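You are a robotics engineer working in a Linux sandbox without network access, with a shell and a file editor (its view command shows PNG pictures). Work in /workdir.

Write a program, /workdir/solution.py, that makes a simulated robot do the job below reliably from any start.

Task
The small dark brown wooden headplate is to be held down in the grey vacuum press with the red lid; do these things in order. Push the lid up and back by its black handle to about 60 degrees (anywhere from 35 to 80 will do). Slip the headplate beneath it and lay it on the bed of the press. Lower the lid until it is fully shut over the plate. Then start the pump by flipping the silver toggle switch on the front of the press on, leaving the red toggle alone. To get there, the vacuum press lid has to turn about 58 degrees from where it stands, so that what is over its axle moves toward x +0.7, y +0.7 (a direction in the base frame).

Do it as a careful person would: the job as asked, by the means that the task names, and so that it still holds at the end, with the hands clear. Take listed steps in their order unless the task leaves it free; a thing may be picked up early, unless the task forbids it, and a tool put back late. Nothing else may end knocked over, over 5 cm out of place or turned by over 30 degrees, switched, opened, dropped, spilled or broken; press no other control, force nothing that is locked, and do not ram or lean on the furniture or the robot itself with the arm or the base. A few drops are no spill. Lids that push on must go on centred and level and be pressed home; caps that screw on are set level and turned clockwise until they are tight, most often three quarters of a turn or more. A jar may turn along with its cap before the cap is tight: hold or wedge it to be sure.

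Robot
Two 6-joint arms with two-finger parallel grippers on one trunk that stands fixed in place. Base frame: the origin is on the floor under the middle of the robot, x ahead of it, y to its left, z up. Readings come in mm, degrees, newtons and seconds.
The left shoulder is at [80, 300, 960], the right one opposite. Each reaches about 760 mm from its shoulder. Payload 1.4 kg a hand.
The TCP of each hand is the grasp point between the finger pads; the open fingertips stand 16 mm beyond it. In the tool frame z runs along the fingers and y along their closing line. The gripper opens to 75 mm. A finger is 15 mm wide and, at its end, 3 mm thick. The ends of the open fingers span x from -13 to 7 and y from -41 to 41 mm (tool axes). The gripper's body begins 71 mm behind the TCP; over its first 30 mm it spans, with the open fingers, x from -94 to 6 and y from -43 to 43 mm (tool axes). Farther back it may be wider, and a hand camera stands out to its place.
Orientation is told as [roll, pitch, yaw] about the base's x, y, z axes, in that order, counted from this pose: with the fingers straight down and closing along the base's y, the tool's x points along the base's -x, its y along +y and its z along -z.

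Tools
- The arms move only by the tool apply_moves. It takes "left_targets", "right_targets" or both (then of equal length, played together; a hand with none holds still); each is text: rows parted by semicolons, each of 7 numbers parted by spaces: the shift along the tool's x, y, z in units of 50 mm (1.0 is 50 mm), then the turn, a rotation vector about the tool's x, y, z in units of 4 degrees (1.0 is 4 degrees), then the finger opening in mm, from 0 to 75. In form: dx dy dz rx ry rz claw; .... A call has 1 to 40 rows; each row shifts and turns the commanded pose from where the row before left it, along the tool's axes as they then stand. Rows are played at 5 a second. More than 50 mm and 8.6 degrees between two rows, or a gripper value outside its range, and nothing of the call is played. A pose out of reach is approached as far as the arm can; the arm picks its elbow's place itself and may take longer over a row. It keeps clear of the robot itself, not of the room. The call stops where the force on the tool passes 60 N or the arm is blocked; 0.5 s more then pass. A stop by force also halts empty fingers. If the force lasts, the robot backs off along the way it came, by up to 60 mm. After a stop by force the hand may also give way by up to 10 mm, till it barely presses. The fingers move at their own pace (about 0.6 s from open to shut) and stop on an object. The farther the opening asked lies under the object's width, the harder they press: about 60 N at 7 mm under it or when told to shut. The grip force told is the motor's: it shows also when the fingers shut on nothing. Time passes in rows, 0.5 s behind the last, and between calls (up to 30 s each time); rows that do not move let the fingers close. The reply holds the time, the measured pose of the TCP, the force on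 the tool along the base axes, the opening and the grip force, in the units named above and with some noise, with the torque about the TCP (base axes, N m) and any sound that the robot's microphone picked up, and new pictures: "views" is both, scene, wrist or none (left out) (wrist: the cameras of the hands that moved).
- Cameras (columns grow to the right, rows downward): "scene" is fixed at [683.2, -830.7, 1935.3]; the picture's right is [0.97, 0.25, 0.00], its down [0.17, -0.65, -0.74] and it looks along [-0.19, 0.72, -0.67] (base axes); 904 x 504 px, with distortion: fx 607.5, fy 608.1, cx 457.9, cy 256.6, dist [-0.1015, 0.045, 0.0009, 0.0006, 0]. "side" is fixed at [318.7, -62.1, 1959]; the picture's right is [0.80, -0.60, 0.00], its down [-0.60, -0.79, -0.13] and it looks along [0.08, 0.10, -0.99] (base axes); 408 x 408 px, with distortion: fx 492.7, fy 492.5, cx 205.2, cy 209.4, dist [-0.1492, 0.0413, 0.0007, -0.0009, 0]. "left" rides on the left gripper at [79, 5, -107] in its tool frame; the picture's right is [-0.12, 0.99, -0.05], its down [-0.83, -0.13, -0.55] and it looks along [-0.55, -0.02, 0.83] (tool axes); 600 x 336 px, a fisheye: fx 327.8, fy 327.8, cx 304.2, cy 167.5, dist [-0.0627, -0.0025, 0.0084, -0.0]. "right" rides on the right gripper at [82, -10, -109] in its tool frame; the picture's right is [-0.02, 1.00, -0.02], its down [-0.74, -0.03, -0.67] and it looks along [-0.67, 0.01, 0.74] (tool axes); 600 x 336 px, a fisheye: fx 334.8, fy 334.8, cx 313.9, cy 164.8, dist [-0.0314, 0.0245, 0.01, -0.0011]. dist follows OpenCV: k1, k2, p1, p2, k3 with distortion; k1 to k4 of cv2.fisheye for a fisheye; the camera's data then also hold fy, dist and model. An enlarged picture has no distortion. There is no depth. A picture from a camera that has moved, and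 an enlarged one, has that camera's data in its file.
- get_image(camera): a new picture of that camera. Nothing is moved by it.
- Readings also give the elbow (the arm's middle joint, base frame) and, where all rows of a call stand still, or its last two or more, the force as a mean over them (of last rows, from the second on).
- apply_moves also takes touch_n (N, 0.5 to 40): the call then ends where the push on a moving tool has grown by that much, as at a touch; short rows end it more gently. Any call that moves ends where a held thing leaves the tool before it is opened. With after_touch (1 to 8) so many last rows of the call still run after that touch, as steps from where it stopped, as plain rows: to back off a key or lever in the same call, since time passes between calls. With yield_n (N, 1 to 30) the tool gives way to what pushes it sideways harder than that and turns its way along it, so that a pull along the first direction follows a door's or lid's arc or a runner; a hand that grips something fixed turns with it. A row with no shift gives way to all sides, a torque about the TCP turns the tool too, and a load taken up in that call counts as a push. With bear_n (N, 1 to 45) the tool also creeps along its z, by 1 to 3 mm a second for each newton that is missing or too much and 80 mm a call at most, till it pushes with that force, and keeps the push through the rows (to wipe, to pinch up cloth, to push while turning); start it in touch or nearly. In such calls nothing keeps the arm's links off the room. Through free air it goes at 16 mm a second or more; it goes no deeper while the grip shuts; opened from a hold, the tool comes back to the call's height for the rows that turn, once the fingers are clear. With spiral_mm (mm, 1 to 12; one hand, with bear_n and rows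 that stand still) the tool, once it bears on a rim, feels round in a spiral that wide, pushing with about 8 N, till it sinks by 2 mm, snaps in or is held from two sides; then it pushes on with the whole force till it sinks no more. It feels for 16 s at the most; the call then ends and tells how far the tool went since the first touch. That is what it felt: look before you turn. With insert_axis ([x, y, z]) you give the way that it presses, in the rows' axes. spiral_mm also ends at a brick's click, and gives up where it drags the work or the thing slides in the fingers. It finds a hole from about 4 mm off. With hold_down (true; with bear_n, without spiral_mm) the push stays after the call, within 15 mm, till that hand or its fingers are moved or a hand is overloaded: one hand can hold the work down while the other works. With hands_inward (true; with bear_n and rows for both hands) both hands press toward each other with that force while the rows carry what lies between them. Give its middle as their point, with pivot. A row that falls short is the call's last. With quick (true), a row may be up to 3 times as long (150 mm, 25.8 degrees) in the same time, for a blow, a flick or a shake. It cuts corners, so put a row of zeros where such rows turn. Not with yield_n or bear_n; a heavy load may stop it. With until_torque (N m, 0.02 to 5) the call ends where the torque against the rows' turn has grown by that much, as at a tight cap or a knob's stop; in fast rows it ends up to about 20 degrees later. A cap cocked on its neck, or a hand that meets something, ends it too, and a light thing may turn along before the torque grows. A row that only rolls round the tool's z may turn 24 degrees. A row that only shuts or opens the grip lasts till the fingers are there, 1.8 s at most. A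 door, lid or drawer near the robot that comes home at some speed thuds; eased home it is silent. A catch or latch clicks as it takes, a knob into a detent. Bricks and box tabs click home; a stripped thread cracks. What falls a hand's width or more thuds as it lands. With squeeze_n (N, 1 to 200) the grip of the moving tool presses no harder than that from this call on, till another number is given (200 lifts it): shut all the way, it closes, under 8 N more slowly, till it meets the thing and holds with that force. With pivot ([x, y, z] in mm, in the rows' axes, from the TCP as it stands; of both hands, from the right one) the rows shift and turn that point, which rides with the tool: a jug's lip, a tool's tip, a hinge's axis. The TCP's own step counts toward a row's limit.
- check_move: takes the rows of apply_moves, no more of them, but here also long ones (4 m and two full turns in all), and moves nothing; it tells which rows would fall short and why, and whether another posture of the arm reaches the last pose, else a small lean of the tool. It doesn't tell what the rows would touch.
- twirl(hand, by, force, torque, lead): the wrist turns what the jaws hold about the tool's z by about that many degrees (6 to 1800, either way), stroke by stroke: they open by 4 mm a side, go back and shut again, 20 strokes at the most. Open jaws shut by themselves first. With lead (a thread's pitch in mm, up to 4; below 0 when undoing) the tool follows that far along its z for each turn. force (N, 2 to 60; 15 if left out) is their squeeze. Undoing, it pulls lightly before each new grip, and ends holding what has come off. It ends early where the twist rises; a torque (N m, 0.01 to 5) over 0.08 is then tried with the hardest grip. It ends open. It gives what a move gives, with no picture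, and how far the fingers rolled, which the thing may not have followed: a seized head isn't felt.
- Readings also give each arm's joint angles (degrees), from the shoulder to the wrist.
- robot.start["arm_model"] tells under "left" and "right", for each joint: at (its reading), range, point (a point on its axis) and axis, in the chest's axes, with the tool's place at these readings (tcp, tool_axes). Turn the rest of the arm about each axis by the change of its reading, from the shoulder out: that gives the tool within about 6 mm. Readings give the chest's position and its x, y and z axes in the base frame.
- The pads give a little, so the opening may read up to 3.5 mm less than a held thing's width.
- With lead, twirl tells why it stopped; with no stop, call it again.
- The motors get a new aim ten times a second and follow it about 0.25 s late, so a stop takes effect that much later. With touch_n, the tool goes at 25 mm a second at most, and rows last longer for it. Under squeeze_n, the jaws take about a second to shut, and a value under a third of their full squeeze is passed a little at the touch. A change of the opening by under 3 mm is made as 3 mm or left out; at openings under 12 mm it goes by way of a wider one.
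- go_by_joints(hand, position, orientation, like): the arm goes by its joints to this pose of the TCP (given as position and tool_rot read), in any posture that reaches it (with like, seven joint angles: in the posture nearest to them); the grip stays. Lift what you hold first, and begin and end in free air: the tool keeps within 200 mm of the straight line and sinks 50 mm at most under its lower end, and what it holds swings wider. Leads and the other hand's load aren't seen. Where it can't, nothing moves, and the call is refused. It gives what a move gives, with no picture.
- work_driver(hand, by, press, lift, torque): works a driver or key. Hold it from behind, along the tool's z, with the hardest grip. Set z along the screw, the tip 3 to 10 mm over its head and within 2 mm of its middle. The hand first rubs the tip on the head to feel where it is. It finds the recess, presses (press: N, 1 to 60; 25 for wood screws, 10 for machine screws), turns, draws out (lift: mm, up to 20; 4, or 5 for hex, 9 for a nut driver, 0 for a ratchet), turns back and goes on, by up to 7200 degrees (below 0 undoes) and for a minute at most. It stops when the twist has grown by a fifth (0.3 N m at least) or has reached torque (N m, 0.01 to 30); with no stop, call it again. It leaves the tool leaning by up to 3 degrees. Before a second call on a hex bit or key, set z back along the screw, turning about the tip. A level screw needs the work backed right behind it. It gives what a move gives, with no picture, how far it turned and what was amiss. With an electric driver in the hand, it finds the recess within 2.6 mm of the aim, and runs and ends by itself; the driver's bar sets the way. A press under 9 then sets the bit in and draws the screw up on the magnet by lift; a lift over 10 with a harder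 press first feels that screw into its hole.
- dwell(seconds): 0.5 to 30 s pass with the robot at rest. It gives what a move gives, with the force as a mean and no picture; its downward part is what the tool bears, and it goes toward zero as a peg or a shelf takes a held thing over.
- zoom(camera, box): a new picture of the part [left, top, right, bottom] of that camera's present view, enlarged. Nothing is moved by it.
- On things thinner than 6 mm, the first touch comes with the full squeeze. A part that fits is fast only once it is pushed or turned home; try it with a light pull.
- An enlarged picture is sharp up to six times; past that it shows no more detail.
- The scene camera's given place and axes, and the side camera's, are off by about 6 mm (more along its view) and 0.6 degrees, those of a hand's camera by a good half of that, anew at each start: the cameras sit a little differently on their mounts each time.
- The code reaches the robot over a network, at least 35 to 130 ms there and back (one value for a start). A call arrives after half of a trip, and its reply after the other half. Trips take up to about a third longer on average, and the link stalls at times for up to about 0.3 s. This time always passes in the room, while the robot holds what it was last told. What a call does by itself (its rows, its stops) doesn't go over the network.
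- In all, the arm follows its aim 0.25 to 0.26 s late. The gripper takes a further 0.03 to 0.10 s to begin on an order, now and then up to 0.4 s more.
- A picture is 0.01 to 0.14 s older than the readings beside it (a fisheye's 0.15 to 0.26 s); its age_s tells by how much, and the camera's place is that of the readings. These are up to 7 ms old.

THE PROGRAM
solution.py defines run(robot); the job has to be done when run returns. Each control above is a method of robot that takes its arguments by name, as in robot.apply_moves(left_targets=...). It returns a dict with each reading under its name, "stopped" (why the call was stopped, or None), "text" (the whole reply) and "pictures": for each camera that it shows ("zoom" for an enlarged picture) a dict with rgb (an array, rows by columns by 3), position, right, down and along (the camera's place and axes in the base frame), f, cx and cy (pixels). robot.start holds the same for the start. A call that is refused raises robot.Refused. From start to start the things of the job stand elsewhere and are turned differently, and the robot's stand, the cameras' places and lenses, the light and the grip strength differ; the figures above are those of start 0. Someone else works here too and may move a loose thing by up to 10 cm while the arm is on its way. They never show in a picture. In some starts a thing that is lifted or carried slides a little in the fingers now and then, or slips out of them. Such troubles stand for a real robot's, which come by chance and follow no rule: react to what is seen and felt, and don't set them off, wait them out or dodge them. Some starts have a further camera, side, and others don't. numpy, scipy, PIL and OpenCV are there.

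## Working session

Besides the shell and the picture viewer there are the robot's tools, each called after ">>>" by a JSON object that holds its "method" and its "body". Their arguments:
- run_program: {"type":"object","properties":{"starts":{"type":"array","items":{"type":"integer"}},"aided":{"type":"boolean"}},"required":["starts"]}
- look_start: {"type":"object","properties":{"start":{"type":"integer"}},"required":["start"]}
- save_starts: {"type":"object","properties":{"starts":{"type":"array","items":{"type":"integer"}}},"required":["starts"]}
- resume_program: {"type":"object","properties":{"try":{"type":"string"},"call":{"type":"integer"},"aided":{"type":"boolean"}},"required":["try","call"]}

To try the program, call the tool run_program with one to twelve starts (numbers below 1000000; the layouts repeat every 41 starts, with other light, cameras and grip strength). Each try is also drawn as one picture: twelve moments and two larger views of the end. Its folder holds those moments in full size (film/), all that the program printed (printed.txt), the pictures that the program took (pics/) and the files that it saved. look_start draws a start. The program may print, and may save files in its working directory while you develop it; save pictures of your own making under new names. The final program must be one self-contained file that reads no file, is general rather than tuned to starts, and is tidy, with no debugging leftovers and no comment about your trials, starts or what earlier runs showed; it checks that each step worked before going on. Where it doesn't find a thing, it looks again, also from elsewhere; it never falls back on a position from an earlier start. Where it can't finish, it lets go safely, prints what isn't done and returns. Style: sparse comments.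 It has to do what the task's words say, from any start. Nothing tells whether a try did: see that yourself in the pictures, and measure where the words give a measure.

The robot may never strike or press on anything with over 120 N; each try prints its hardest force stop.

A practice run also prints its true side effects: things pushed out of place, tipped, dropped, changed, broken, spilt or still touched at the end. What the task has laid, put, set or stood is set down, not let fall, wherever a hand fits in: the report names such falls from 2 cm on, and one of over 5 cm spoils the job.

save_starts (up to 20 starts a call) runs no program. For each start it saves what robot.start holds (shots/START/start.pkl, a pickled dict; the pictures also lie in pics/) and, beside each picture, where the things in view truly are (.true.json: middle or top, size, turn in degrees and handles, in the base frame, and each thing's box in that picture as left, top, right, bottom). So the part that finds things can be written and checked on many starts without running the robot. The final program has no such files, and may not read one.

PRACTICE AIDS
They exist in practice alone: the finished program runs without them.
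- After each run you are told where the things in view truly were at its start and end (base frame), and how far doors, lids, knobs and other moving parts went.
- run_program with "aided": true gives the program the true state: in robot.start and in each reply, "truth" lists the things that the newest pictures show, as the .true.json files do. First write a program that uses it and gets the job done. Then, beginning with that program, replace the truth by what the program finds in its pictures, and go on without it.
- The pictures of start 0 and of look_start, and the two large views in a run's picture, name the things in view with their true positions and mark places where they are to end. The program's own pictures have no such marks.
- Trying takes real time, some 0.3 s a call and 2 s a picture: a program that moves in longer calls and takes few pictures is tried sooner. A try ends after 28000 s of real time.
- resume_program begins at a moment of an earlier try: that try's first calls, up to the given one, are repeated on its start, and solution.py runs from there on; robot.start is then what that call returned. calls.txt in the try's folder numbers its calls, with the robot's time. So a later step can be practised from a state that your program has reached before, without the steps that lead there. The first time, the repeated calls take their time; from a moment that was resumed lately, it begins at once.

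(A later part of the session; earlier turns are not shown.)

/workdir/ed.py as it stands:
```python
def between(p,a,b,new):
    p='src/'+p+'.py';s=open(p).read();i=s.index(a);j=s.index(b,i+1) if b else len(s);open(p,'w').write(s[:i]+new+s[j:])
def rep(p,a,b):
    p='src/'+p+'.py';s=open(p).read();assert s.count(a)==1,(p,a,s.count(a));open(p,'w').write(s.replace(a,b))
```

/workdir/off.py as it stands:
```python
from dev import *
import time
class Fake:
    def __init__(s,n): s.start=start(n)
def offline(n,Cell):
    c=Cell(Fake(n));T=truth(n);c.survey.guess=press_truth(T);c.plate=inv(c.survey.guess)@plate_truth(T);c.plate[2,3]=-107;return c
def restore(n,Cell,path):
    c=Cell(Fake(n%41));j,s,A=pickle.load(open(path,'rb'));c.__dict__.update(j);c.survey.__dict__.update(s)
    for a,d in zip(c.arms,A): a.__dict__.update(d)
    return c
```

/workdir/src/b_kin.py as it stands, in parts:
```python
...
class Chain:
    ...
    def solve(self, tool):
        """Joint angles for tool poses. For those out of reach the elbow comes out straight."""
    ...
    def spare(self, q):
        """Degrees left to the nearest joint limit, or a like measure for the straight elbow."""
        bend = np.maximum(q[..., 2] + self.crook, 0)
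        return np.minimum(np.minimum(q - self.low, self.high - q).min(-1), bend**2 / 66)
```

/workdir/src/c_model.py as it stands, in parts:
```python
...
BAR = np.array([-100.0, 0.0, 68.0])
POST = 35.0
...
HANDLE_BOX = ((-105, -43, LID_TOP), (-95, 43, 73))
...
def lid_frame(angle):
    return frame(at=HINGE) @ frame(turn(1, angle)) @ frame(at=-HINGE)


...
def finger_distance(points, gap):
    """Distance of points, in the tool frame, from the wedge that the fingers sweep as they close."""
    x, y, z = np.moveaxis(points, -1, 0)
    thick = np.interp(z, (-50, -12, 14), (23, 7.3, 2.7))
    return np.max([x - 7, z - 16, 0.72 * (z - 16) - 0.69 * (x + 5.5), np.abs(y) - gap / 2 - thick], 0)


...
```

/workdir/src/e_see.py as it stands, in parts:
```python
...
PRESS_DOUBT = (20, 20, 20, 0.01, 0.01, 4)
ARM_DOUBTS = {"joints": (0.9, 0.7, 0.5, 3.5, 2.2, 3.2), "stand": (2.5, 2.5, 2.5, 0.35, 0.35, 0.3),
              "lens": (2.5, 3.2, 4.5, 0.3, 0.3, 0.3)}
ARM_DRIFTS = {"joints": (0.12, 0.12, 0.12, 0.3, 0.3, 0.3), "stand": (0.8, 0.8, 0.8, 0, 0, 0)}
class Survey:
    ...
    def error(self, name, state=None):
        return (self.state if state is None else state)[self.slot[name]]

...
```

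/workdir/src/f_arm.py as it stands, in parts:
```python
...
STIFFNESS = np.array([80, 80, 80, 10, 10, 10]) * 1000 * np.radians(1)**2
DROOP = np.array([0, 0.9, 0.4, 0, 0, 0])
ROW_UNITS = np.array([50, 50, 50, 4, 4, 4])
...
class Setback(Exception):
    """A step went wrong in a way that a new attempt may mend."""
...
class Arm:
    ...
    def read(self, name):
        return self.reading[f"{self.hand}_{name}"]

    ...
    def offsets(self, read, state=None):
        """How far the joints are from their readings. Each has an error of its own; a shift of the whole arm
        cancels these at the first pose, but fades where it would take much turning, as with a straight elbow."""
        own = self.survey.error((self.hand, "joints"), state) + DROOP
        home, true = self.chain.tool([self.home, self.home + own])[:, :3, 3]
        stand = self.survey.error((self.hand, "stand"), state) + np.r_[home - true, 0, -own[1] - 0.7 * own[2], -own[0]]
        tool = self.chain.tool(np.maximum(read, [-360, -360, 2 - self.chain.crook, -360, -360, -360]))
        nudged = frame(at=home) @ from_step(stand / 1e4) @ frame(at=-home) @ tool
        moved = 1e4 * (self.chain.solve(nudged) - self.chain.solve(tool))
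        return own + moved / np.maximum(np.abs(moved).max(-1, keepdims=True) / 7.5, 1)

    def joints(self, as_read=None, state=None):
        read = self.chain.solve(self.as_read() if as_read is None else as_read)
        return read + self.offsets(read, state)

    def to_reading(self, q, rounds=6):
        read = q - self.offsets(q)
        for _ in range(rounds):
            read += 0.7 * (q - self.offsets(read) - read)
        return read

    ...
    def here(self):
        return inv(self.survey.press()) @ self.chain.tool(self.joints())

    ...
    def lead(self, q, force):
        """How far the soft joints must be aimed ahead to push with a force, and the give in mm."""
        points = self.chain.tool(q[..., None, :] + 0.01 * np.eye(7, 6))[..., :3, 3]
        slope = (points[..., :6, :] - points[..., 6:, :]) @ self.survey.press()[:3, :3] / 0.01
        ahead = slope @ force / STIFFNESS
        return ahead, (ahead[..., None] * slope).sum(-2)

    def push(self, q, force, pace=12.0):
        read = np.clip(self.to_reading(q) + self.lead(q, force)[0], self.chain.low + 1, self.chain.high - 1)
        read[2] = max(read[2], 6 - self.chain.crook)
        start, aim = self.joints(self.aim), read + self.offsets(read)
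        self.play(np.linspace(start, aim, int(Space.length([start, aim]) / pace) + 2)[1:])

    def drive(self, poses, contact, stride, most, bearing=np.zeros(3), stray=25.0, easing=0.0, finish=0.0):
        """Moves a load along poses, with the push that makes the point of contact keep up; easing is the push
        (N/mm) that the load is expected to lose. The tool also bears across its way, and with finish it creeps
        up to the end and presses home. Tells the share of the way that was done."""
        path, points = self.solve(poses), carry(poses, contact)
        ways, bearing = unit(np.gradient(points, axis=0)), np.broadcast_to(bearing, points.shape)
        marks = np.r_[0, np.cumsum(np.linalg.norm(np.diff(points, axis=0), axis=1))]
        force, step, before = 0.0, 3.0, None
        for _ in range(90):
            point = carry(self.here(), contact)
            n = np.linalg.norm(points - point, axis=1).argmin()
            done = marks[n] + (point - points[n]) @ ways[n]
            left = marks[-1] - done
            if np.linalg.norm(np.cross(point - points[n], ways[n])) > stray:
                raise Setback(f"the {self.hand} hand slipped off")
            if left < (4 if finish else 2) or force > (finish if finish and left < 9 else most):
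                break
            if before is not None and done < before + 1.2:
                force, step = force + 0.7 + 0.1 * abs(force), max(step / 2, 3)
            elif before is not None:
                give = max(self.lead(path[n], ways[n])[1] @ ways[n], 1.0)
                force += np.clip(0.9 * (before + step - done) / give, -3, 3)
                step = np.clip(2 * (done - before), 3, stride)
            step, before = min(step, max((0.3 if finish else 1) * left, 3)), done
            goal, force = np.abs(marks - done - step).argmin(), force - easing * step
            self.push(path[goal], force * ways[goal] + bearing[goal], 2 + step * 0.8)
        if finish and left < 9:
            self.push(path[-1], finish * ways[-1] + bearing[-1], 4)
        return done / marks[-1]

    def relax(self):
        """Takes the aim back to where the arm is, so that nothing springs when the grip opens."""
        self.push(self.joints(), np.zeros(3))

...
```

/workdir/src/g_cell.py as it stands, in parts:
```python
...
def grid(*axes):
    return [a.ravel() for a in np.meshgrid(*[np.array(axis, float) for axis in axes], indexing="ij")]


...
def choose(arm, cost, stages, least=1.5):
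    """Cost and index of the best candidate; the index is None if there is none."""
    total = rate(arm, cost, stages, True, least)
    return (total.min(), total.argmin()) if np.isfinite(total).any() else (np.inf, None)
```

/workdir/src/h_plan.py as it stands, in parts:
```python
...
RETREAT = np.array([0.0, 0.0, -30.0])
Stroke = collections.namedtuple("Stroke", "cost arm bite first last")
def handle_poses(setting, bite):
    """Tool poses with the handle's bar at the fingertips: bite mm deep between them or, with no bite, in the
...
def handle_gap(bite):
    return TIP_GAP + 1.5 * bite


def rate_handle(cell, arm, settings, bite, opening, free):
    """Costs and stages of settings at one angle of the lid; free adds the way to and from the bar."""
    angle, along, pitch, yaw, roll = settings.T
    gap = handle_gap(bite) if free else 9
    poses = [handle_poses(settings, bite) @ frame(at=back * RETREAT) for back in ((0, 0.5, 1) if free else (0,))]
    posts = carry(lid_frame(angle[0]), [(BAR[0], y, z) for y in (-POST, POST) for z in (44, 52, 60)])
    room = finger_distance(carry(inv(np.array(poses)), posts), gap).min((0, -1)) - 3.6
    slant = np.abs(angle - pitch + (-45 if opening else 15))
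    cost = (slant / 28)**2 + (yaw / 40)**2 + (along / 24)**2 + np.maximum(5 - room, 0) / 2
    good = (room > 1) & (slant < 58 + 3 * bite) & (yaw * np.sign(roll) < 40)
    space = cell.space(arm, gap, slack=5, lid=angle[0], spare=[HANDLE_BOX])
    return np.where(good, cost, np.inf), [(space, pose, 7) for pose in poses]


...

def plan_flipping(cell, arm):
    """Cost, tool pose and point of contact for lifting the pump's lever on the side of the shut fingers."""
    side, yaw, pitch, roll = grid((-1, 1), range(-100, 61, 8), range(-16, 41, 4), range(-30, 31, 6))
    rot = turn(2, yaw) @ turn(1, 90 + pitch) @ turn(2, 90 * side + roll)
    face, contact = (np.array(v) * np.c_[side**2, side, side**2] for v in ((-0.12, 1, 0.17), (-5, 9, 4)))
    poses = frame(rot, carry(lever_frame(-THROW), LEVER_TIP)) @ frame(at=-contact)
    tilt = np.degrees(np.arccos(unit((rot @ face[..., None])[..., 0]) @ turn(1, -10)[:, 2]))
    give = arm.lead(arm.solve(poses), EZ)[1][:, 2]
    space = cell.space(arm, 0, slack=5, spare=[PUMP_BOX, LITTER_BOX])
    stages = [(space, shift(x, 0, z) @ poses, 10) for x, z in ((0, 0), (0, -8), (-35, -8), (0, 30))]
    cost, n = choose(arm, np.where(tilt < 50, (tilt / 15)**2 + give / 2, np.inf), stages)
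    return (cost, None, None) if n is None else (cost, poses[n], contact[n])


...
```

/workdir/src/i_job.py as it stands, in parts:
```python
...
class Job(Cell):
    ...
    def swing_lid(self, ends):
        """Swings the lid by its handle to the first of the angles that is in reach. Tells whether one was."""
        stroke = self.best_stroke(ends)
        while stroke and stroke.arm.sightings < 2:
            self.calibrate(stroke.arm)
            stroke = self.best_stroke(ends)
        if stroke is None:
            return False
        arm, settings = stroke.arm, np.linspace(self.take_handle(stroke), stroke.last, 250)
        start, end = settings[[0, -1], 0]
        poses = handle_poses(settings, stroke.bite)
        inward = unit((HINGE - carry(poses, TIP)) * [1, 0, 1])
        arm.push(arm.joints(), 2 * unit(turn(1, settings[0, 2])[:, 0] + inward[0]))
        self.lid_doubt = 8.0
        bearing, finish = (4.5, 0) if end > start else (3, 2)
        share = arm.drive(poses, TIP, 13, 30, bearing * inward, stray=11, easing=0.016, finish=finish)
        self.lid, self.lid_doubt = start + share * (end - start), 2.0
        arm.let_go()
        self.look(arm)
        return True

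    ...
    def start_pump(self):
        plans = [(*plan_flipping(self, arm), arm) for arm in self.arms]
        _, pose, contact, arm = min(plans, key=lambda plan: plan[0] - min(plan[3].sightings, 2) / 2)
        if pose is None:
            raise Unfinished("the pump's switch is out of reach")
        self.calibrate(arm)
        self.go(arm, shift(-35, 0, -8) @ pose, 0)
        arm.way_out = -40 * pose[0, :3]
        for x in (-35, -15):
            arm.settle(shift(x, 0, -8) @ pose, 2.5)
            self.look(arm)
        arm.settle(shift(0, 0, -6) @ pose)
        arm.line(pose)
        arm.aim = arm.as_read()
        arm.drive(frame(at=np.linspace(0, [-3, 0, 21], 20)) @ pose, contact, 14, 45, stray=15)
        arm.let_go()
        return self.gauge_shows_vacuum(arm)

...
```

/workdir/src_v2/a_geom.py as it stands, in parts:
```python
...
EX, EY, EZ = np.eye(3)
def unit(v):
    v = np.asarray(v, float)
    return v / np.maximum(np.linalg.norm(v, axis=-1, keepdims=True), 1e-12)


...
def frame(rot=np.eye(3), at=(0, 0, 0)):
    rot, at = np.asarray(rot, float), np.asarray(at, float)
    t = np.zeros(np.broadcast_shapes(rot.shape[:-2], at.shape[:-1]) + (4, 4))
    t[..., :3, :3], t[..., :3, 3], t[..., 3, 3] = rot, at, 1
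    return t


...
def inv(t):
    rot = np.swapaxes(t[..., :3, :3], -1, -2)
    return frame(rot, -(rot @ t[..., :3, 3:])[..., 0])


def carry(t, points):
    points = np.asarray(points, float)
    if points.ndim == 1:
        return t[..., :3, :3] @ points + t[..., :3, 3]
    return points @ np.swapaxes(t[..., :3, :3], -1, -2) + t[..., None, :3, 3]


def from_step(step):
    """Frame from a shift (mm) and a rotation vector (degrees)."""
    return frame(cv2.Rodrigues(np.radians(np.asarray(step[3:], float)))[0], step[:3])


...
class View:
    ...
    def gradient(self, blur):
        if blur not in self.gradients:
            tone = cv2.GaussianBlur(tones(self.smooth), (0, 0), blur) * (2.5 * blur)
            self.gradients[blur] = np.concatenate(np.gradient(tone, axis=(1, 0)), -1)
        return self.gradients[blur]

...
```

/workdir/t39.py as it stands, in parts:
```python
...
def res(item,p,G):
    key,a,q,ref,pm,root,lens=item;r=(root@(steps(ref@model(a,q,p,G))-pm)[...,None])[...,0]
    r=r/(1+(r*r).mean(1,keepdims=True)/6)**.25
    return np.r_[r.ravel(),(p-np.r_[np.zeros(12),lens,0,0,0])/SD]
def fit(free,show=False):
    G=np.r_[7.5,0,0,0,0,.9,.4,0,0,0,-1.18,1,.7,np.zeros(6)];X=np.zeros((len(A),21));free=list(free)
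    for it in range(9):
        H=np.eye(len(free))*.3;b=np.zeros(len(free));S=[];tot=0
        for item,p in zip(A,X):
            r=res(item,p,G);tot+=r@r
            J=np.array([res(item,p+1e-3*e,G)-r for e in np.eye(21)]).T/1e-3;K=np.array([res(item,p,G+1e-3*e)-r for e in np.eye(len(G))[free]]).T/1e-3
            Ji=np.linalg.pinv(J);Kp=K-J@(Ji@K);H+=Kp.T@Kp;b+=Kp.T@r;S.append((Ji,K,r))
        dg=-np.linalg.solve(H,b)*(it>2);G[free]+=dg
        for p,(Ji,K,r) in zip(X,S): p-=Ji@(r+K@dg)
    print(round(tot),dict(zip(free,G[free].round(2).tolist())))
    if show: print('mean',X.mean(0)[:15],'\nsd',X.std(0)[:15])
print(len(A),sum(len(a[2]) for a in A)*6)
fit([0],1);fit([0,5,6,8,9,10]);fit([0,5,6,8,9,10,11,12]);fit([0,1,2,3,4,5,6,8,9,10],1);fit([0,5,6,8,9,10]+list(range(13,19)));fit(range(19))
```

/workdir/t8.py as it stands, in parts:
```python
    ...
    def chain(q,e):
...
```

```bash
cd /workdir && python - <<'E'
s=open('t39.py').read()
s=s[:s.index("fit([0],1)")]+'''
G=np.r_[7.5,0,0,0,0,.9,.4,0,0,0,-1.18,1,.7,np.zeros(6)]
for item in A:
    f=least_squares(lambda p:res(item,p,G),np.zeros(21));r=f.fun[:-21].reshape(-1,6)
    print(item[0],np.sqrt((r*r).mean(1)).round().astype(int),f.x[:6].round(1),(f.x[12:15]-item[6][:3]).round(1))
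'''
open('t40.py','w').write(s)
E
python t40.py
```

```text
15 1290
(0, 'left') [1 1 1 1 1 0 1 1 1] [-0.4 -0.3  0.1  3.6  1.8  0.8] [ 0.6  0.9 -2. ]
(12, 'right') [1 1 0 1 0 1 1 1 1 0 0 1 2 1 1] [-0.  -1.1 -0.8  3.4 -0.7  5.5] [ 0.   0.4 -1.3]
(1, 'left') [1 0 1 0 1 1 1 0 1 1 1 0 1 0 0 1 1 1 1 1 1] [ 0.  -0.4 -0.3  1.6  0.9 -2.4] [-0.4  0.6  0.3]
(2, 'right') [1 1 1 1 1 1 1 1 1 0 0 0 1] [-0.1 -1.3 -0.6  3.7  0.2  0.5] [-0.4 -0.6 -0.7]
(3, 'left') [1 0 0 0 0 0 0 0 0 1 1 1 0 1 1] [-0.  -0.1 -0.5 -0.6 -1.6 -0.7] [ 0.6  1.2 -0.8]
(5, 'left') [1 1 1 1 1 2 1 1 1 1 1 1] [-0.  -0.6  0.3  1.7 -0.4  1.4] [ 0.5  0.4 -1.4]
(7, 'right') [2 1 1 1 1 2 1 1 1] [ 0.   1.2 -0.7 -0.4  1.2  3.7] [ 0.5  0.1 -0.9]
(17, 'right') [1 1 1 1 1 2 2 1 2 0 1 1 2 1] [ 0.  -0.3 -0.2  1.8 -0.7  1.4] [ 0.4  1.  -0.4]
(18, 'right') [1 1 1 1 1 1 1 1] [ 0.   0.4 -0.5  1.8  3.7  0.8] [ 0.5 -1.1  0. ]
(22, 'right') [1 1 1 1 1 2 1 1 1] [ 0.  -0.3 -0.3  2.5  1.2  1.3] [ 0.3 -0.3 -0.3]
(24, 'left') [1 1 1 1 1 1 1 1 1 1 2 1 1 1 1] [ 0.   0.6 -0.   1.8 -1.3 -1.1] [-0.9  0.8  0.6]
(28, 'right') [1 1 1 1 1 1 1 1 1 1] [ 0.  -0.4 -0.9  0.6  0.4 -0.3] [ 0.2 -1.1 -0.2]
(4, 'right') [1 1 1 1 1 1 1 1 1] [-0.  -0.8  0.2  1.1 -0.5 -4.1] [-0.3 -0.1  0.6]
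(8, 'left') [1 1 1 1 1 1 1 1 0 1 1 1 1 1 1 1 1 1 1 1 1 1 1 1 1 1 1 0 0 0 0] [-0.1  0.3  0.3 -5.1 -1.  -6.6] [ 0.4  1.3 -0.6]
(25, 'right') [1 1 1 0 0 0 0 0 0 1 0 1 0 0 0 0 0 0 0 0 0 0 0 0 0] [ 1.5  0.3 -0.3  4.6  0.9  0.1] [-0.2  0.9 -1.4]
```

```bash
cd /workdir && python - <<'E'
s=open('t39.py').read()
s=s[:s.index("def fit(free")]+'''
G0=np.r_[7.5,0,0,0,0,.9,.4,0,0,0,-1.18,1,.7,np.zeros(6)]
X0=[least_squares(lambda p:res(item,p,G0),np.zeros(21)).x for item in A]
def fit(free,show=False):
    G=G0.copy();X=np.array(X0);free=list(free)
    for it in range(4):
        H=np.eye(len(free))*1.;b=np.zeros(len(free));tot=0
        for item,p in zip(A,X):
            f=least_squares(lambda p:res(item,p,G),p,max_nfev=12);p[:]=f.x;r=f.fun;J=f.jac;tot+=r@r
            K=np.array([res(item,p,G+1e-3*e)-r for e in np.eye(len(G))[free]]).T/1e-3
            Kp=K-J@(np.linalg.pinv(J)@K);H+=Kp.T@Kp;b+=Kp.T@r
        if it<3: G[free]-=np.linalg.solve(H,b)
    print(round(tot),dict(zip(free,G[free].round(2).tolist())))
    if show: print('mean',X.mean(0)[:15],'\\nsd',X.std(0)[:15])
fit([0]);fit([0,5,6,8,9,10],1);fit([0,5,6,8,9,10,11,12]);fit([0,1,2,3,4,5,6,8,9,10],1);fit([0,1,2,3,4,5,6,8,9,10,11,12]);fit([0,5,6,8,9,10]+list(range(13,19)))
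'''
open('t40.py','w').write(s)
E
export OMP_NUM_THREADS=1; time python t40.py
```

```text
1210 {0: 7.35}
1196 {0: 7.69, 5: 0.66, 6: 0.07, 8: -1.93, 9: 0.55, 10: -0.67}
mean [ 0.1   0.01 -0.02  1.49  0.28  0.04 -0.26  0.27 -0.07  0.08 -0.01  0.12 -0.15 -0.91 -0.32] 
sd [0.37 0.65 0.36 2.26 1.35 2.82 0.9  1.7  0.76 0.26 0.24 0.49 2.01 2.96 4.68]
1195 {0: 7.71, 5: 0.68, 6: 0.04, 8: -1.94, 9: 0.5, 10: -0.68, 11: 1.06, 12: 0.88}
1081 {0: 7.87, 1: 0.83, 2: 0.16, 3: 0.21, 4: 0.43, 5: 0.25, 6: 0.34, 8: -1.58, 9: 0.55, 10: -0.7}
mean [ 0.09  0.    0.19  1.41  0.21  0.01 -0.06  0.43  0.07  0.09 -0.01  0.09 -0.11 -0.9  -0.22] 
sd [0.41 0.67 0.25 2.29 1.37 2.82 0.69 1.47 0.7  0.25 0.21 0.49 2.06 2.87 4.68]
1080 {0: 7.88, 1: 0.87, 2: 0.15, 3: 0.22, 4: 0.43, 5: 0.23, 6: 0.58, 8: -1.57, 9: 0.54, 10: -0.85, 11: 0.95, 12: 0.61}
1100 {0: 7.71, 5: 0.45, 6: 0.43, 8: -2.29, 9: 0.51, 10: -0.83, 13: -0.07, 14: 0.64, 15: -0.01, 16: -0.0, 17: -0.22, 18: -0.2}
real	0m38.119s
user	0m37.573s
sys	0m0.086s
```

```bash
cd /workdir && python - <<'E'
from ed import *
rep('f_arm','DROOP = np.array([0, 0.9, 0.4, 0, 0, 0])','DROOP, FLEX = np.array([0, 0.45, 0.45, 0, 0, 0]), np.array([0, 0.0065, 0, 0, -0.002, 0])')
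between('f_arm','        stand = self.survey.error((self.hand, "stand")','    def joints','''        stand = np.r_[home - true - 2 * EX, 0, -own[1] - 0.8 * own[2], -own[0]]
        stand += self.survey.error((self.hand, "stand"), state)
        tool = self.chain.tool(np.maximum(read, [-360, -360, 2 - self.chain.crook, -360, -360, -360]))
        nudged = frame(at=home) @ from_step(stand / 1e4) @ frame(at=-home) @ tool
        moved = 1e4 * (self.chain.solve(nudged) - self.chain.solve(tool))
        return own + FLEX * (read - self.home) + moved / np.maximum(np.abs(moved).max(-1, keepdims=True) / 7.7, 1)

''')
rep('e_see','{"joints": (0.9, 0.7, 0.5, 3.5, 2.2, 3.2), "stand": (2.5, 2.5, 2.5, 0.35, 0.35, 0.3),','{"joints": (0.8, 0.8, 0.5, 3.5, 2.2, 3.5), "stand": (1.8, 2.5, 1.8, 0.35, 0.3, 0.5),')
rep('e_see','"lens": (2.5, 3.2, 4.5,','"lens": (2.5, 3.2, 5,')
E
sed -i 's/c.survey.error((a.hand,.lens.))\[:3\])$/flush=True)/' t37.py; export OMP_NUM_THREADS=1; python t37.py | sort -n -k2; cat > t41.py <<'E'
from off import *
from i_job import *
c=offline(8,Job);a=c.arms[0];rng=np.random.default_rng(0)
for k in range(5):
    c.survey.state=rng.normal(size=54)*np.sqrt(np.diag(c.survey.cov))
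    q=rng.uniform([-40,0,24,-80,-60,-100],[40,80,60,80,60,100],(2000,6));r=a.to_reading(q);e=np.linalg.norm((a.chain.tool(r+a.offsets(r))-a.chain.tool(q))[:,:3,3],axis=1)[a.spare(q)>1]
    print(np.percentile(e,[50,99,100]).round(2).tolist())
E
python t41.py
```

```text
3 2 l [-29.  39. 104. -64. -69. 102.] [ 2.1 -3.5 -1.6] old 4 [-1.1 -0.2  0.7] [ 0.  -0.2 -0.1 -0.7]
3 2 l [-29.  42. 102. -67. -69. 105.] [ 1.8 -3.4 -1.7] old 4 [-1.  -0.2  0.7] [-0.  -0.2 -0.1 -0.7]
4 2 l [-51.  67.  63.  -5. -75.  48.] [1.7 4.2 1.5] old 4 [ 0.4  0.9 -0.1] [ 0.  -0.1  0.2  0.4]
5 2 l [ 11.   1. 149. -60. -53.  88.] [ 2.1  2.8 -2.2] old 5 [-0.1  1.7 -0.9] [ 0.1  0.2 -0.   1.7]
7 2 r [ 18.  14. 143. -71.  13.  87.] [ 3.9  1.1 -2. ] old 4 [ 0.4 -0.2  0.7] [-0.   0.4 -0.1 -0.3]
[2.3, 2.05]
4 4 r [ 20.  45.  50.  -3. -24. -86.] [ 0.9  4.1 -1.3] old 5 [ 0.2  1.6 -2.3] [0.  0.6 0.3 0.8]
12 5 r [25. 37. 72. 29. 15. 13.] [ 0.9  4.4 -4.2] old 6 [-0.4  3.  -3.4] [-0.   1.8 -0.7  3.5]
7 6 r [47. 53. 57. 13.  9.  6.] [-0.9  7.8 -0.3] old 7 [ 1.1 -0.3  1.9] [-0.1  0.2 -1.4 -0.3]
12 7 r [ -8.  18.  53.  39. -13. -96.] [ 0.3 -4.1 -0.1] old 2 [-1.4  2.7 -2.5] [-0.   1.7 -0.7  3.3]
17 11 r [-12.  22.  44.  58.  -8.  83.] [-0.3 -3.3  2.3] old 5 [-0.6  0.8 -1. ] [ 0.2  0.2 -0.4  1.5]
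7 12 r [ 53.  50. 107. -50.  60. -66.] [-1.5  2.9  2.1] old 0 [ 1.7 -1.4  3.6] [ 0.  -0.2 -1.1  0.9]
17 13 r [-16. -13. 129.  -1. -12.  82.] [ 1.7  0.5 -4.2] old 4 [-0.6  1.5 -0.6] [ 0.3  0.2 -0.3  2.2]
24 14 l [-33.  43. 116. -45. -69.  60.] [ 3.5 -2.1  0.9] old 5 [ 0.6  1.6 -1.3] [0.2 0.3 0.3 1.8]
[0.0, 0.05, 0.52]
[0.0, 0.01, 0.04]
[0.0, 0.01, 0.01]
[0.0, 0.04, 6.03]
[0.0, 0.12, 1.54]
```

```bash
cd /workdir && python - <<'E'
from ed import *
between('f_arm','    def drive(','    def relax','''    def drive(self, poses, contact, stride, most, bearing=np.zeros(3), easing=0.0, finish=0.0):
        """Moves a load along poses, with the push that makes the point of contact keep up; easing is the push
        (N/mm) that the load is expected to lose. The tool also bears across its way, and with finish it creeps
        up to the end and presses home. Tells the share of the way that was done."""
        points = carry(poses, contact)
        ways, bearing = unit(np.gradient(points, axis=0)), np.broadcast_to(bearing, points.shape)
        marks = np.r_[0, np.cumsum(np.linalg.norm(np.diff(points, axis=0), axis=1))]
        force, step, seat, before = 0.0, 3.0, 0.0, None
        for _ in range(120):
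            point = carry(self.here(), contact)
            n = np.linalg.norm(points - point, axis=1).argmin()
            done, sunk = marks[n] + (point - points[n]) @ ways[n], (point - points[n]) @ unit(bearing[n])
            left, lurch = marks[-1] - done, 1.0
            if sunk > min(seat + 9, 13) or np.linalg.norm(np.cross(point - points[n], ways[n])) > 20:
                raise Setback(f"the {self.hand} hand slipped off")
            if left < (4 if finish else 1.5) or force > (finish if finish and left < 9 else most):
                break
            if before is not None and done < before + min(0.4 * step, 1.2):
                force, step = force + 0.6 + 0.1 * abs(force), step / 2
            elif before is not None:
                give = max(self.lead(self.joints(), ways[n])[1] @ ways[n], 1.0)
                force += np.clip(0.9 * (before + step - done) / give, -3, 3)
                step, lurch = min(2 * (done - before), stride), max((done - before) / step, 1)
            step, before = max(min(step, (0.3 if finish else 0.7) * left) / lurch, 2), done
            goal, force, seat = np.abs(marks - done - step).argmin(), force - easing * step, (seat + sunk) / 2
            pose = frame(at=seat * unit(bearing[goal])) @ poses[goal]
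            self.push(self.solve(pose), force * ways[goal] + bearing[goal], 1 + 0.4 * step)
        if finish and left < 9:
            self.push(self.solve(poses[-1]), finish * ways[-1] + bearing[-1], 1.5)
        return done / marks[-1]

''')
rep('i_job','bearing * inward, stray=11, easing','bearing * inward, easing')
rep('i_job','contact, 14, 45, stray=15)','contact, 14, 45)')
between('h_plan','def rate_handle','def plan_flipping','''def rate_handle(cell, arm, settings, bite, opening, free, care):
    """Costs and stages of settings at one angle of the lid; free adds the way to and from the bar."""
    angle, along, pitch, yaw, roll = settings.T
    gap = handle_gap(bite) if free else 9
    poses = [handle_poses(settings, bite) @ frame(at=back * RETREAT) for back in ((0, 0.5, 1) if free else (0,))]
    posts = carry(lid_frame(angle[0]), [(BAR[0], y, z) for y in (-POST, POST) for z in (44, 52, 60)])
    room = finger_distance(carry(inv(np.array(poses)), posts), gap).min((0, -1)) - 3.6
    slant = np.abs(angle - pitch + (-45 if opening else 15))
    cost = (slant / 28)**2 + (yaw / 40)**2 + (along / 24)**2 + np.maximum(5 - room, 0) / 2
    good = (room > care) & (slant < 66 + 3 * bite - 8 * care) & (yaw * np.sign(roll) < 40)
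    space = cell.space(arm, gap, slack=5 * care, lid=angle[0], spare=[HANDLE_BOX])
    return np.where(good, cost, np.inf), [(space, pose, 7 * care) for pose in poses]


def plan_stroke(cell, arm, end, bite, care):
    """The best way for an arm to swing the lid to an angle, or None. Care, up to 1, scales the margins."""
    start, opening = cell.lid, end > cell.lid
    tops = np.column_stack(grid([max(start, end)], range(-24, 25, 8), range(-12, 81, 3), range(-70, 71, 5), (-90, 90)))
    tops = tops[arm.chain.spare(arm.solve(handle_poses(tops, bite))) > 0]
    if not len(tops):
        return None
    top_costs, top_stages = rate_handle(cell, arm, tops, bite, opening, True, care)
    changes = np.column_stack(grid([-abs(end - start)], [0], range(-70, 21, 5), range(-50, 51, 10), [0]))
    strokes = []
    for _ in range(3):
        top_cost, n = choose(arm, top_costs, top_stages, 1.5 * care)
        if n is None:
            break
        rated = [rate_handle(cell, arm, tops[n] + k * changes, bite, opening, k == 1, care) for k in (1, 0.7, 0.4, 0.2)]
        costs = np.mean([costs for costs, _ in rated], 0) + np.abs(changes[:, 3]) / 50
        cost, m = choose(arm, costs, [stage for _, stages in rated for stage in stages], 1.5 * care)
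        if m is not None:
            ends = [tops[n], tops[n] + changes[m]]
            strokes.append(Stroke(top_cost + cost, arm, bite, *(ends[::-1] if opening else ends)))
        top_costs[np.linalg.norm((tops - tops[n])[:, 2:], axis=1) < 25] = np.inf
    return min(strokes, key=lambda stroke: stroke.cost, default=None)


''')
E
cat > t20.py <<'E'
from off import *
from i_job import *
from multiprocessing import Pool
def best(c,a,ends,b,care):
    c.lid=a
    for e in ends:
        k=[k for k in (plan_stroke(c,arm,e,b,care) for arm in c.arms) if k]
        if k: return min(k,key=lambda k:k.cost)
def work(s):
    c=offline(s,Job);o=['%2d'%s];t=time.time()
    for b,care in ((6,1),(0,1),(0,.4)):
      k=best(c,0,(60,58,56,54,52,50,48,46,44,42,40,39,38,37,36),b,care);o+=['||']
      if k:
        o+=[k.arm.hand[0],k.last.astype(int)[:4],round(k.cost),k.arm.solve(handle_poses(k.last,b))[2].round()]
        if k.last[0]>=52: break
    return ' '.join(map(str,o))
with Pool(2) as p: print('\n'.join(p.map(work,map(int,sys.argv[1:]),1)))
E
export OMP_NUM_THREADS=1; time python t20.py $(seq 0 29)
```

```text
 0 || l [ 52   0  54 -70] 17 27.0
 1 || l [ 48   8  30 -45] 12 26.0 || l [ 54   8  30 -55] 14 32.0
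 2 || r [54 -8 30 -5] 8 42.0
 3 || l [ 54   8  36 -45] 12 30.0
 4 || || r [ 39  16   6 -30] 12 27.0 || r [ 40  16   3 -20] 11 25.0
 5 || l [ 60   0  39 -35] 9 47.0
 6 || l [ 60   0  63 -70] 17 33.0
 7 || r [50  0 27  0] 10 26.0 || r [56 -8 21 -5] 9 33.0
 8 || || l [ 40  16  12 -50] 14 31.0 || l [ 40  16  12 -50] 14 31.0
 9 || r [50  0 27  5] 9 33.0 || r [56  0 21  5] 8 39.0
10 || r [54  0 30 10] 8 42.0
11 || r [52  0 30  5] 9 31.0
12 || r [54  0 30  5] 9 33.0
13 || r [ 54 -16  30  15] 11 26.0
14 || r [ 50   0  27 -20] 10 25.0 || r [56  8 21  5] 9 32.0
15 || l [ 60   0  51 -60] 14 37.0
16 || l [ 58   8  39 -45] 12 27.0
17 || r [54  0 30 10] 8 42.0
18 || r [52  0 30  0] 9 34.0
19 || l [ 54   8  51 -65] 17 26.0
20 || r [44  0 21 10] 8 37.0 || r [50  0 15 10] 8 39.0 || r [52  0 15 10] 9 30.0
21 || r [52  0 30  5] 9 30.0
22 || r [54  0 30  5] 10 27.0
23 || r [ 46   0  24 -10] 9 28.0 || r [ 52   0  18 -10] 9 33.0
24 || l [ 44   8  27 -50] 14 28.0 || l [ 50  16  27 -55] 15 24.0 || l [ 50   8  21 -50] 12 28.0
25 || r [ 60   0  36 -10] 10 30.0
26 || r [50  0 27  5] 8 37.0 || r [56  0 21  5] 8 42.0
27 || r [56 -8 33 20] 10 25.0
28 || r [50  0 27  5] 7 45.0 || r [58  0 24  5] 9 27.0
29 || l [ 54   0  57 -70] 17 31.0
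real	0m8.872s
user	0m17.003s
sys	0m0.200s
```

```bash
cd /workdir && wc -l src/*.py && cat src/i_job.py
```

```text
   139 src/a_geom.py
    66 src/b_kin.py
   211 src/c_model.py
   246 src/d_fit.py
   134 src/e_see.py
   197 src/f_arm.py
   223 src/g_cell.py
   184 src/h_plan.py
   295 src/i_job.py
    58 src/x0.py
    37 src/x1.py
    19 src/x2.py
    19 src/x3.py
    27 src/x4.py
    35 src/y1.py
    19 src/y2.py
    28 src/y3.py
    82 src/z_dbg.py
  2019 total
from h_plan import *  # build

OPEN_ENOUGH, OPEN_LEAST, SHUT = 50, 35.5, 1.2
OPEN_ENDS = (60, 58, 56, 54, 52, 49, 46, 44, 42, 40, 38, 37, 36)


class Unfinished(Exception):
    """The job can't be taken any further."""


class Job(Cell):
    def attempts(self, count, step, failure):
        """Repeats a step, which tells whether its end is reached, and backs off after each setback."""
        for _ in range(count):
            try:
                if step():
                    return
            except Setback as setback:
                print(f"Trying again: {setback}.")
                self.back_off()
        raise Unfinished(failure)

    def back_off(self):
        for arm in self.arms:
            try:
                if arm.way_out is not None:
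                    arm.let_go()
            except Setback:
                continue

    def find_press(self):
        views = list(self.cameras.values())
        for attempt in range(3):
            self.survey.guess = np.eye(4)
            height = self.arms[0].chain.base[2]
            score, pose = max((search_press(self.mask_arms(view, self.arms), height) for view in views),
                              key=lambda found: found[0])
            if score > 30:
                self.survey.guess = pose
                return
            for arm in self.arms:
                arm.line(shift(-40, 0, 80) @ arm.here())
            views = [View(self.robot.get_image(camera=name)["pictures"][name]) for name in self.cameras]
        raise Unfinished("the press was not found")

    def survey_lid(self):
        for camera in self.cameras:
            self.look(camera, (0, 0, self.lid), 280)

    def raise_hands(self):
        for arm in self.arms:
            here, space = arm.here(), self.space(arm)
            ways = np.array([(x, y, 70) for x in (0, -30, -70, 30) for y in (0, -40, 40)], float)
            path = arm.solve(frame(at=np.multiply.outer(np.linspace(0.15, 1, 7), ways)) @ here)
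            room = np.minimum(space.clearance(path), 35).sum(0) - np.linalg.norm(ways, axis=1) / 4
            arm.follow(path[:, room.argmax()])
        return True

    def best_stroke(self, ends):
        for end, bite in itertools.product(ends, (6, 3, 0)):
            if bite or end < OPEN_ENOUGH:
                strokes = list(filter(None, (plan_stroke(self, arm, self.lid, end, bite) for arm in self.arms)))
                if strokes:
                    return min(strokes, key=lambda stroke: stroke.cost - min(stroke.arm.sightings, 2))
        return None

    def take_handle(self, stroke):
        """Closes the fingertips on the bar, and tells the stroke's first setting for the lid as now seen."""
        arm, setting = stroke.arm, stroke.first.copy()

        def seat(back):
            setting[0] = max(self.lid, 0)
            return handle_poses(setting, stroke.bite) @ frame(at=back * RETREAT)

        self.go(arm, seat(1), handle_gap(stroke.bite))
        arm.settle(seat(1), 3)
        self.look(arm)
        arm.way_out = RETREAT
        for _ in range(4):
            arm.settle(seat(0.6), 3)
            self.look(arm)
            arm.settle(seat(0.25 + stroke.bite / 30), 1.5)
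            arm.line(seat(-0.03), 3)
            if abs((inv(seat(0)) @ arm.here())[1, 3]) < 2.2 + stroke.bite / 3:
                arm.aim = arm.as_read()
                arm.grip(TIP_GAP)
                return setting
        raise Setback("the fingertips missed the handle")

    def swing_lid(self, ends):
        """Swings the lid by its handle to the first of the angles that is in reach. Tells whether one was."""
        stroke = self.best_stroke(ends)
        while stroke and stroke.arm.sightings < 2:
            self.calibrate(stroke.arm)
            stroke = self.best_stroke(ends)
        if stroke is None:
            return False
        arm, settings = stroke.arm, np.linspace(self.take_handle(stroke), stroke.last, 250)
        start, end = settings[[0, -1], 0]
        poses = handle_poses(settings, stroke.bite)
        inward = unit((HINGE - carry(poses, TIP)) * [1, 0, 1])
        arm.push(arm.joints(), 2 * unit(turn(1, settings[0, 2])[:, 0] + inward[0]))
        self.lid_doubt = 8.0
        bearing, finish = (4.5, 0) if end > start else (3, 2)
        share = arm.drive(poses, TIP, 13, 30, bearing * inward, easing=0.016, finish=finish)
        self.lid, self.lid_doubt = start + share * (end - start), 2.0
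        arm.let_go()
        self.look(arm)
        return True

    def open_lid(self):
        self.survey_lid()
        if self.lid > OPEN_ENOUGH:
            return True
        ends = [end for end in OPEN_ENDS if end > self.lid + 3 * (self.lid > OPEN_LEAST)]
        return not self.swing_lid(ends) and self.lid > OPEN_LEAST

    def shut_lid(self):
        self.survey_lid()
        if self.lid < SHUT:
            return True
        self.swing_lid([0])
        return False

    def find_plate(self):
        """Looks for the plate with the fixed cameras, then with the hands from several places."""
        for arm in self.arms:
            self.rest(arm)
        for camera in self.cameras:
            if self.spot_plate(self.look(camera, (0, 120, -50), 290)):
                return
        for point in ((-70, 275, -100), (-20, 0, 15), (90, 275, -100), (-70, 275, -100), (0, -275, -100), (-20, 0, 15)):
            for arm in sorted(self.arms, key=lambda arm: np.linalg.norm(carry(self.survey.press(), point) - arm.chain.base)):
                try:
                    self.calibrate(arm)
                    if self.spot_plate(self.look_at(arm, point)):
                        return
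                    break
                except Setback:
                    continue
        raise Unfinished("the headplate was not found")

    def on_bed(self):
        return self.plate[2, 3] > 0

    def load_plate(self):
        for arm in self.arms:
            if arm.load is not None:
                return self.lay(arm, None)
        self.find_plate()
        if self.on_bed():
            return True
        move = plan_plate(self)
        if move is None:
            raise Unfinished("the headplate is out of reach")
        arm = move.arm
        if arm.sightings < 2:
            self.calibrate(arm)
            return False
        planned = self.plate
        self.go(arm, HOVER @ planned @ move.grip, 0 if move.sliding else WIDE)
        for height in (HOVER, shift(0, 0, 22)):
            arm.settle(height @ self.plate @ move.grip, 2.5)
            self.check_plate(self.look(arm), planned)
        pose = self.plate @ move.grip
        arm.way_out = HOVER[:3, 3] @ pose[:3, :3]
        if move.sliding:
            return self.slide(arm, pose, move.goal)
        arm.settle(shift(0, 0, 14) @ pose, 1.5)
        arm.settle(pose)
        if abs(arm.grip(0, squeeze_n=40) - 2 * PLATE_HALF[1]) > 7:
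            raise Setback("the fingers missed the headplate")
        arm.load = inv(arm.here()) @ self.plate
        arm.load[1, 3] = 0
        arm.withdraw()
        arm.settle(HOVER @ pose, 4)
        return self.lay(arm, move.goal)

    def check_plate(self, sight, planned):
        fit, modes, pose = self.trace(sight, PLATE_SOLID, self.plate, np.array([5, 5, 0, 0, 0, 3]))
        if fit.share < 0.5 or fit.found.sum() < 12 or distance(pose, planned) > 18:
            raise Setback("the headplate is not where it was")
        self.survey.learn(modes, fit)
        self.plate = pose

    def slide(self, arm, pose, goal):
        arm.settle(shift(0, 0, 5) @ pose)
        arm.line(pose)
        arm.push(arm.solve(pose), -6 * EZ)
        way = np.multiply.outer(np.linspace(0, 1, 60), goal[:3, 3] - self.plate[:3, 3])
        arm.drive(frame(at=way) @ pose, 15 * EZ, 20, 14, bearing=-6 * EZ)
        arm.let_go()
        return False

    def check_load(self, arm):
        """Sees whether the plate is still held, and how it sits in the fingers."""
        view, press_pose = self.hand_view(arm)
        if arm.read("finger_gap") < 2 * PLATE_HALF[1] - 8:
            arm.load = None
            raise Setback("the headplate slipped out of the fingers")
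        press, doubt = press_pose(self.survey.state), np.array([5, 0.7, 3, 1.5, 5, 1])
        poses = {"press": press, "lid": press @ lid_frame(self.lid)}
        fit = Fit(view, [PLATE_SOLID], FIXTURES,
                  lambda p: {**poses, "plate": inv(arm.lens()) @ arm.load @ from_step(p * doubt)}, 6)
        if fit.share > 0.5 and fit.found.sum() > 12:
            arm.load = arm.load @ from_step(fit.p * doubt)

    def carry_to(self, arm, pose):
        """Carries the plate level and, if there is such a way, low over the bench."""
        ends = (np.array([arm.here(), pose]) @ arm.load)[:, :3, 3]
        low = np.minimum(ends.min(0) - 3, (-165, -325, BENCH_Z))
        high = np.maximum(ends.max(0) + 3, (200, 325, 130))

        def allowed(tools):
            plates = inv(self.survey.press()) @ tools @ arm.load
            return (plates[:, 2, 2] > level) & (box_distance(plates[:, :3, 3], (low, high)) < leeway)

        for level, leeway in ((0.9, 0), (0.7, 40), (0.0, 400)):
            path = self.way(arm, arm.solve(pose), allowed)
            if path is not None:
                return arm.follow(path)
        raise Setback("no clear way with the headplate")

    def lay(self, arm, goal):
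        """Sets the plate down at a goal on the bench or, with none, on the bed."""
        self.check_load(arm)
        for _ in range(3):
            load = arm.load
            pose, hover = plan_laying(self, arm, inv(load))[1:] if goal is None else (goal @ inv(load), HOVER)
            if pose is None:
                goal, pose = self.plate, self.plate @ inv(load)
            self.carry_to(arm, hover @ pose)
            self.check_load(arm)
            if distance(load, arm.load) < 5:
                break
        arm.settle(hover @ pose, 3)
        arm.way_out = hover[:3, 3] @ pose[:3, :3]
        arm.settle(shift(0, 0, 10) @ pose, 3)
        arm.line(shift(0, 0, -3) @ pose, 4)
        arm.push(arm.solve(shift(0, 0, -3) @ pose), -2 * EZ)
        arm.relax()
        self.plate, arm.load = flat(pose @ load), None
        arm.grip(WIDE)
        arm.withdraw()
        return False

    def gauge_shows_vacuum(self, arm):
        for _ in range(3):
            whole, pose = self.look_at(arm, GAUGE - 3 * EX, (180, 230, 280), (5, 20, 35), range(-45, 46, 15))
            press = pose(self.survey.state)
            view = self.enlarge(arm.hand, whole, carry(press, GAUGE), 55)
            vacuum = read_gauge(view, inv(view.pose) @ whole.pose @ press)
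            if vacuum is not None:
                return vacuum > 15
        raise Unfinished("the gauge can't be read, so the pump may not be on")

    def start_pump(self):
        plans = [(*plan_flipping(self, arm), arm) for arm in self.arms]
        _, pose, contact, arm = min(plans, key=lambda plan: plan[0] - min(plan[3].sightings, 2) / 2)
        if pose is None:
            raise Unfinished("the pump's switch is out of reach")
        self.calibrate(arm)
        self.go(arm, shift(-35, 0, -8) @ pose, 0)
        arm.way_out = -40 * pose[0, :3]
        for x in (-35, -15):
            arm.settle(shift(x, 0, -8) @ pose, 2.5)
            self.look(arm)
        arm.settle(shift(0, 0, -6) @ pose)
        arm.line(pose)
        arm.aim = arm.as_read()
        arm.drive(frame(at=np.linspace(0, [-3, 0, 21], 20)) @ pose, contact, 14, 45)
        arm.let_go()
        return self.gauge_shows_vacuum(arm)

    def leave(self):
        self.back_off()
        for arm in self.arms:
            self.rest(arm)
        return True


def run(robot):
    job = Job(robot)
    try:
        job.find_press()
        job.survey_lid()
        job.attempts(2, job.raise_hands, "the hands are stuck")
        job.attempts(8, job.open_lid, "the lid is not open")
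        job.attempts(14, job.load_plate, "the headplate is not on the bed")
        job.attempts(8, job.shut_lid, "the lid is not shut")
        job.attempts(4, job.start_pump, "the pump is not on")
        print("Done: the headplate is in the shut press and the pump is on.")
    except Unfinished as reason:
        print(f"Not done: {reason}.")
    job.attempts(3, job.leave, "")
```

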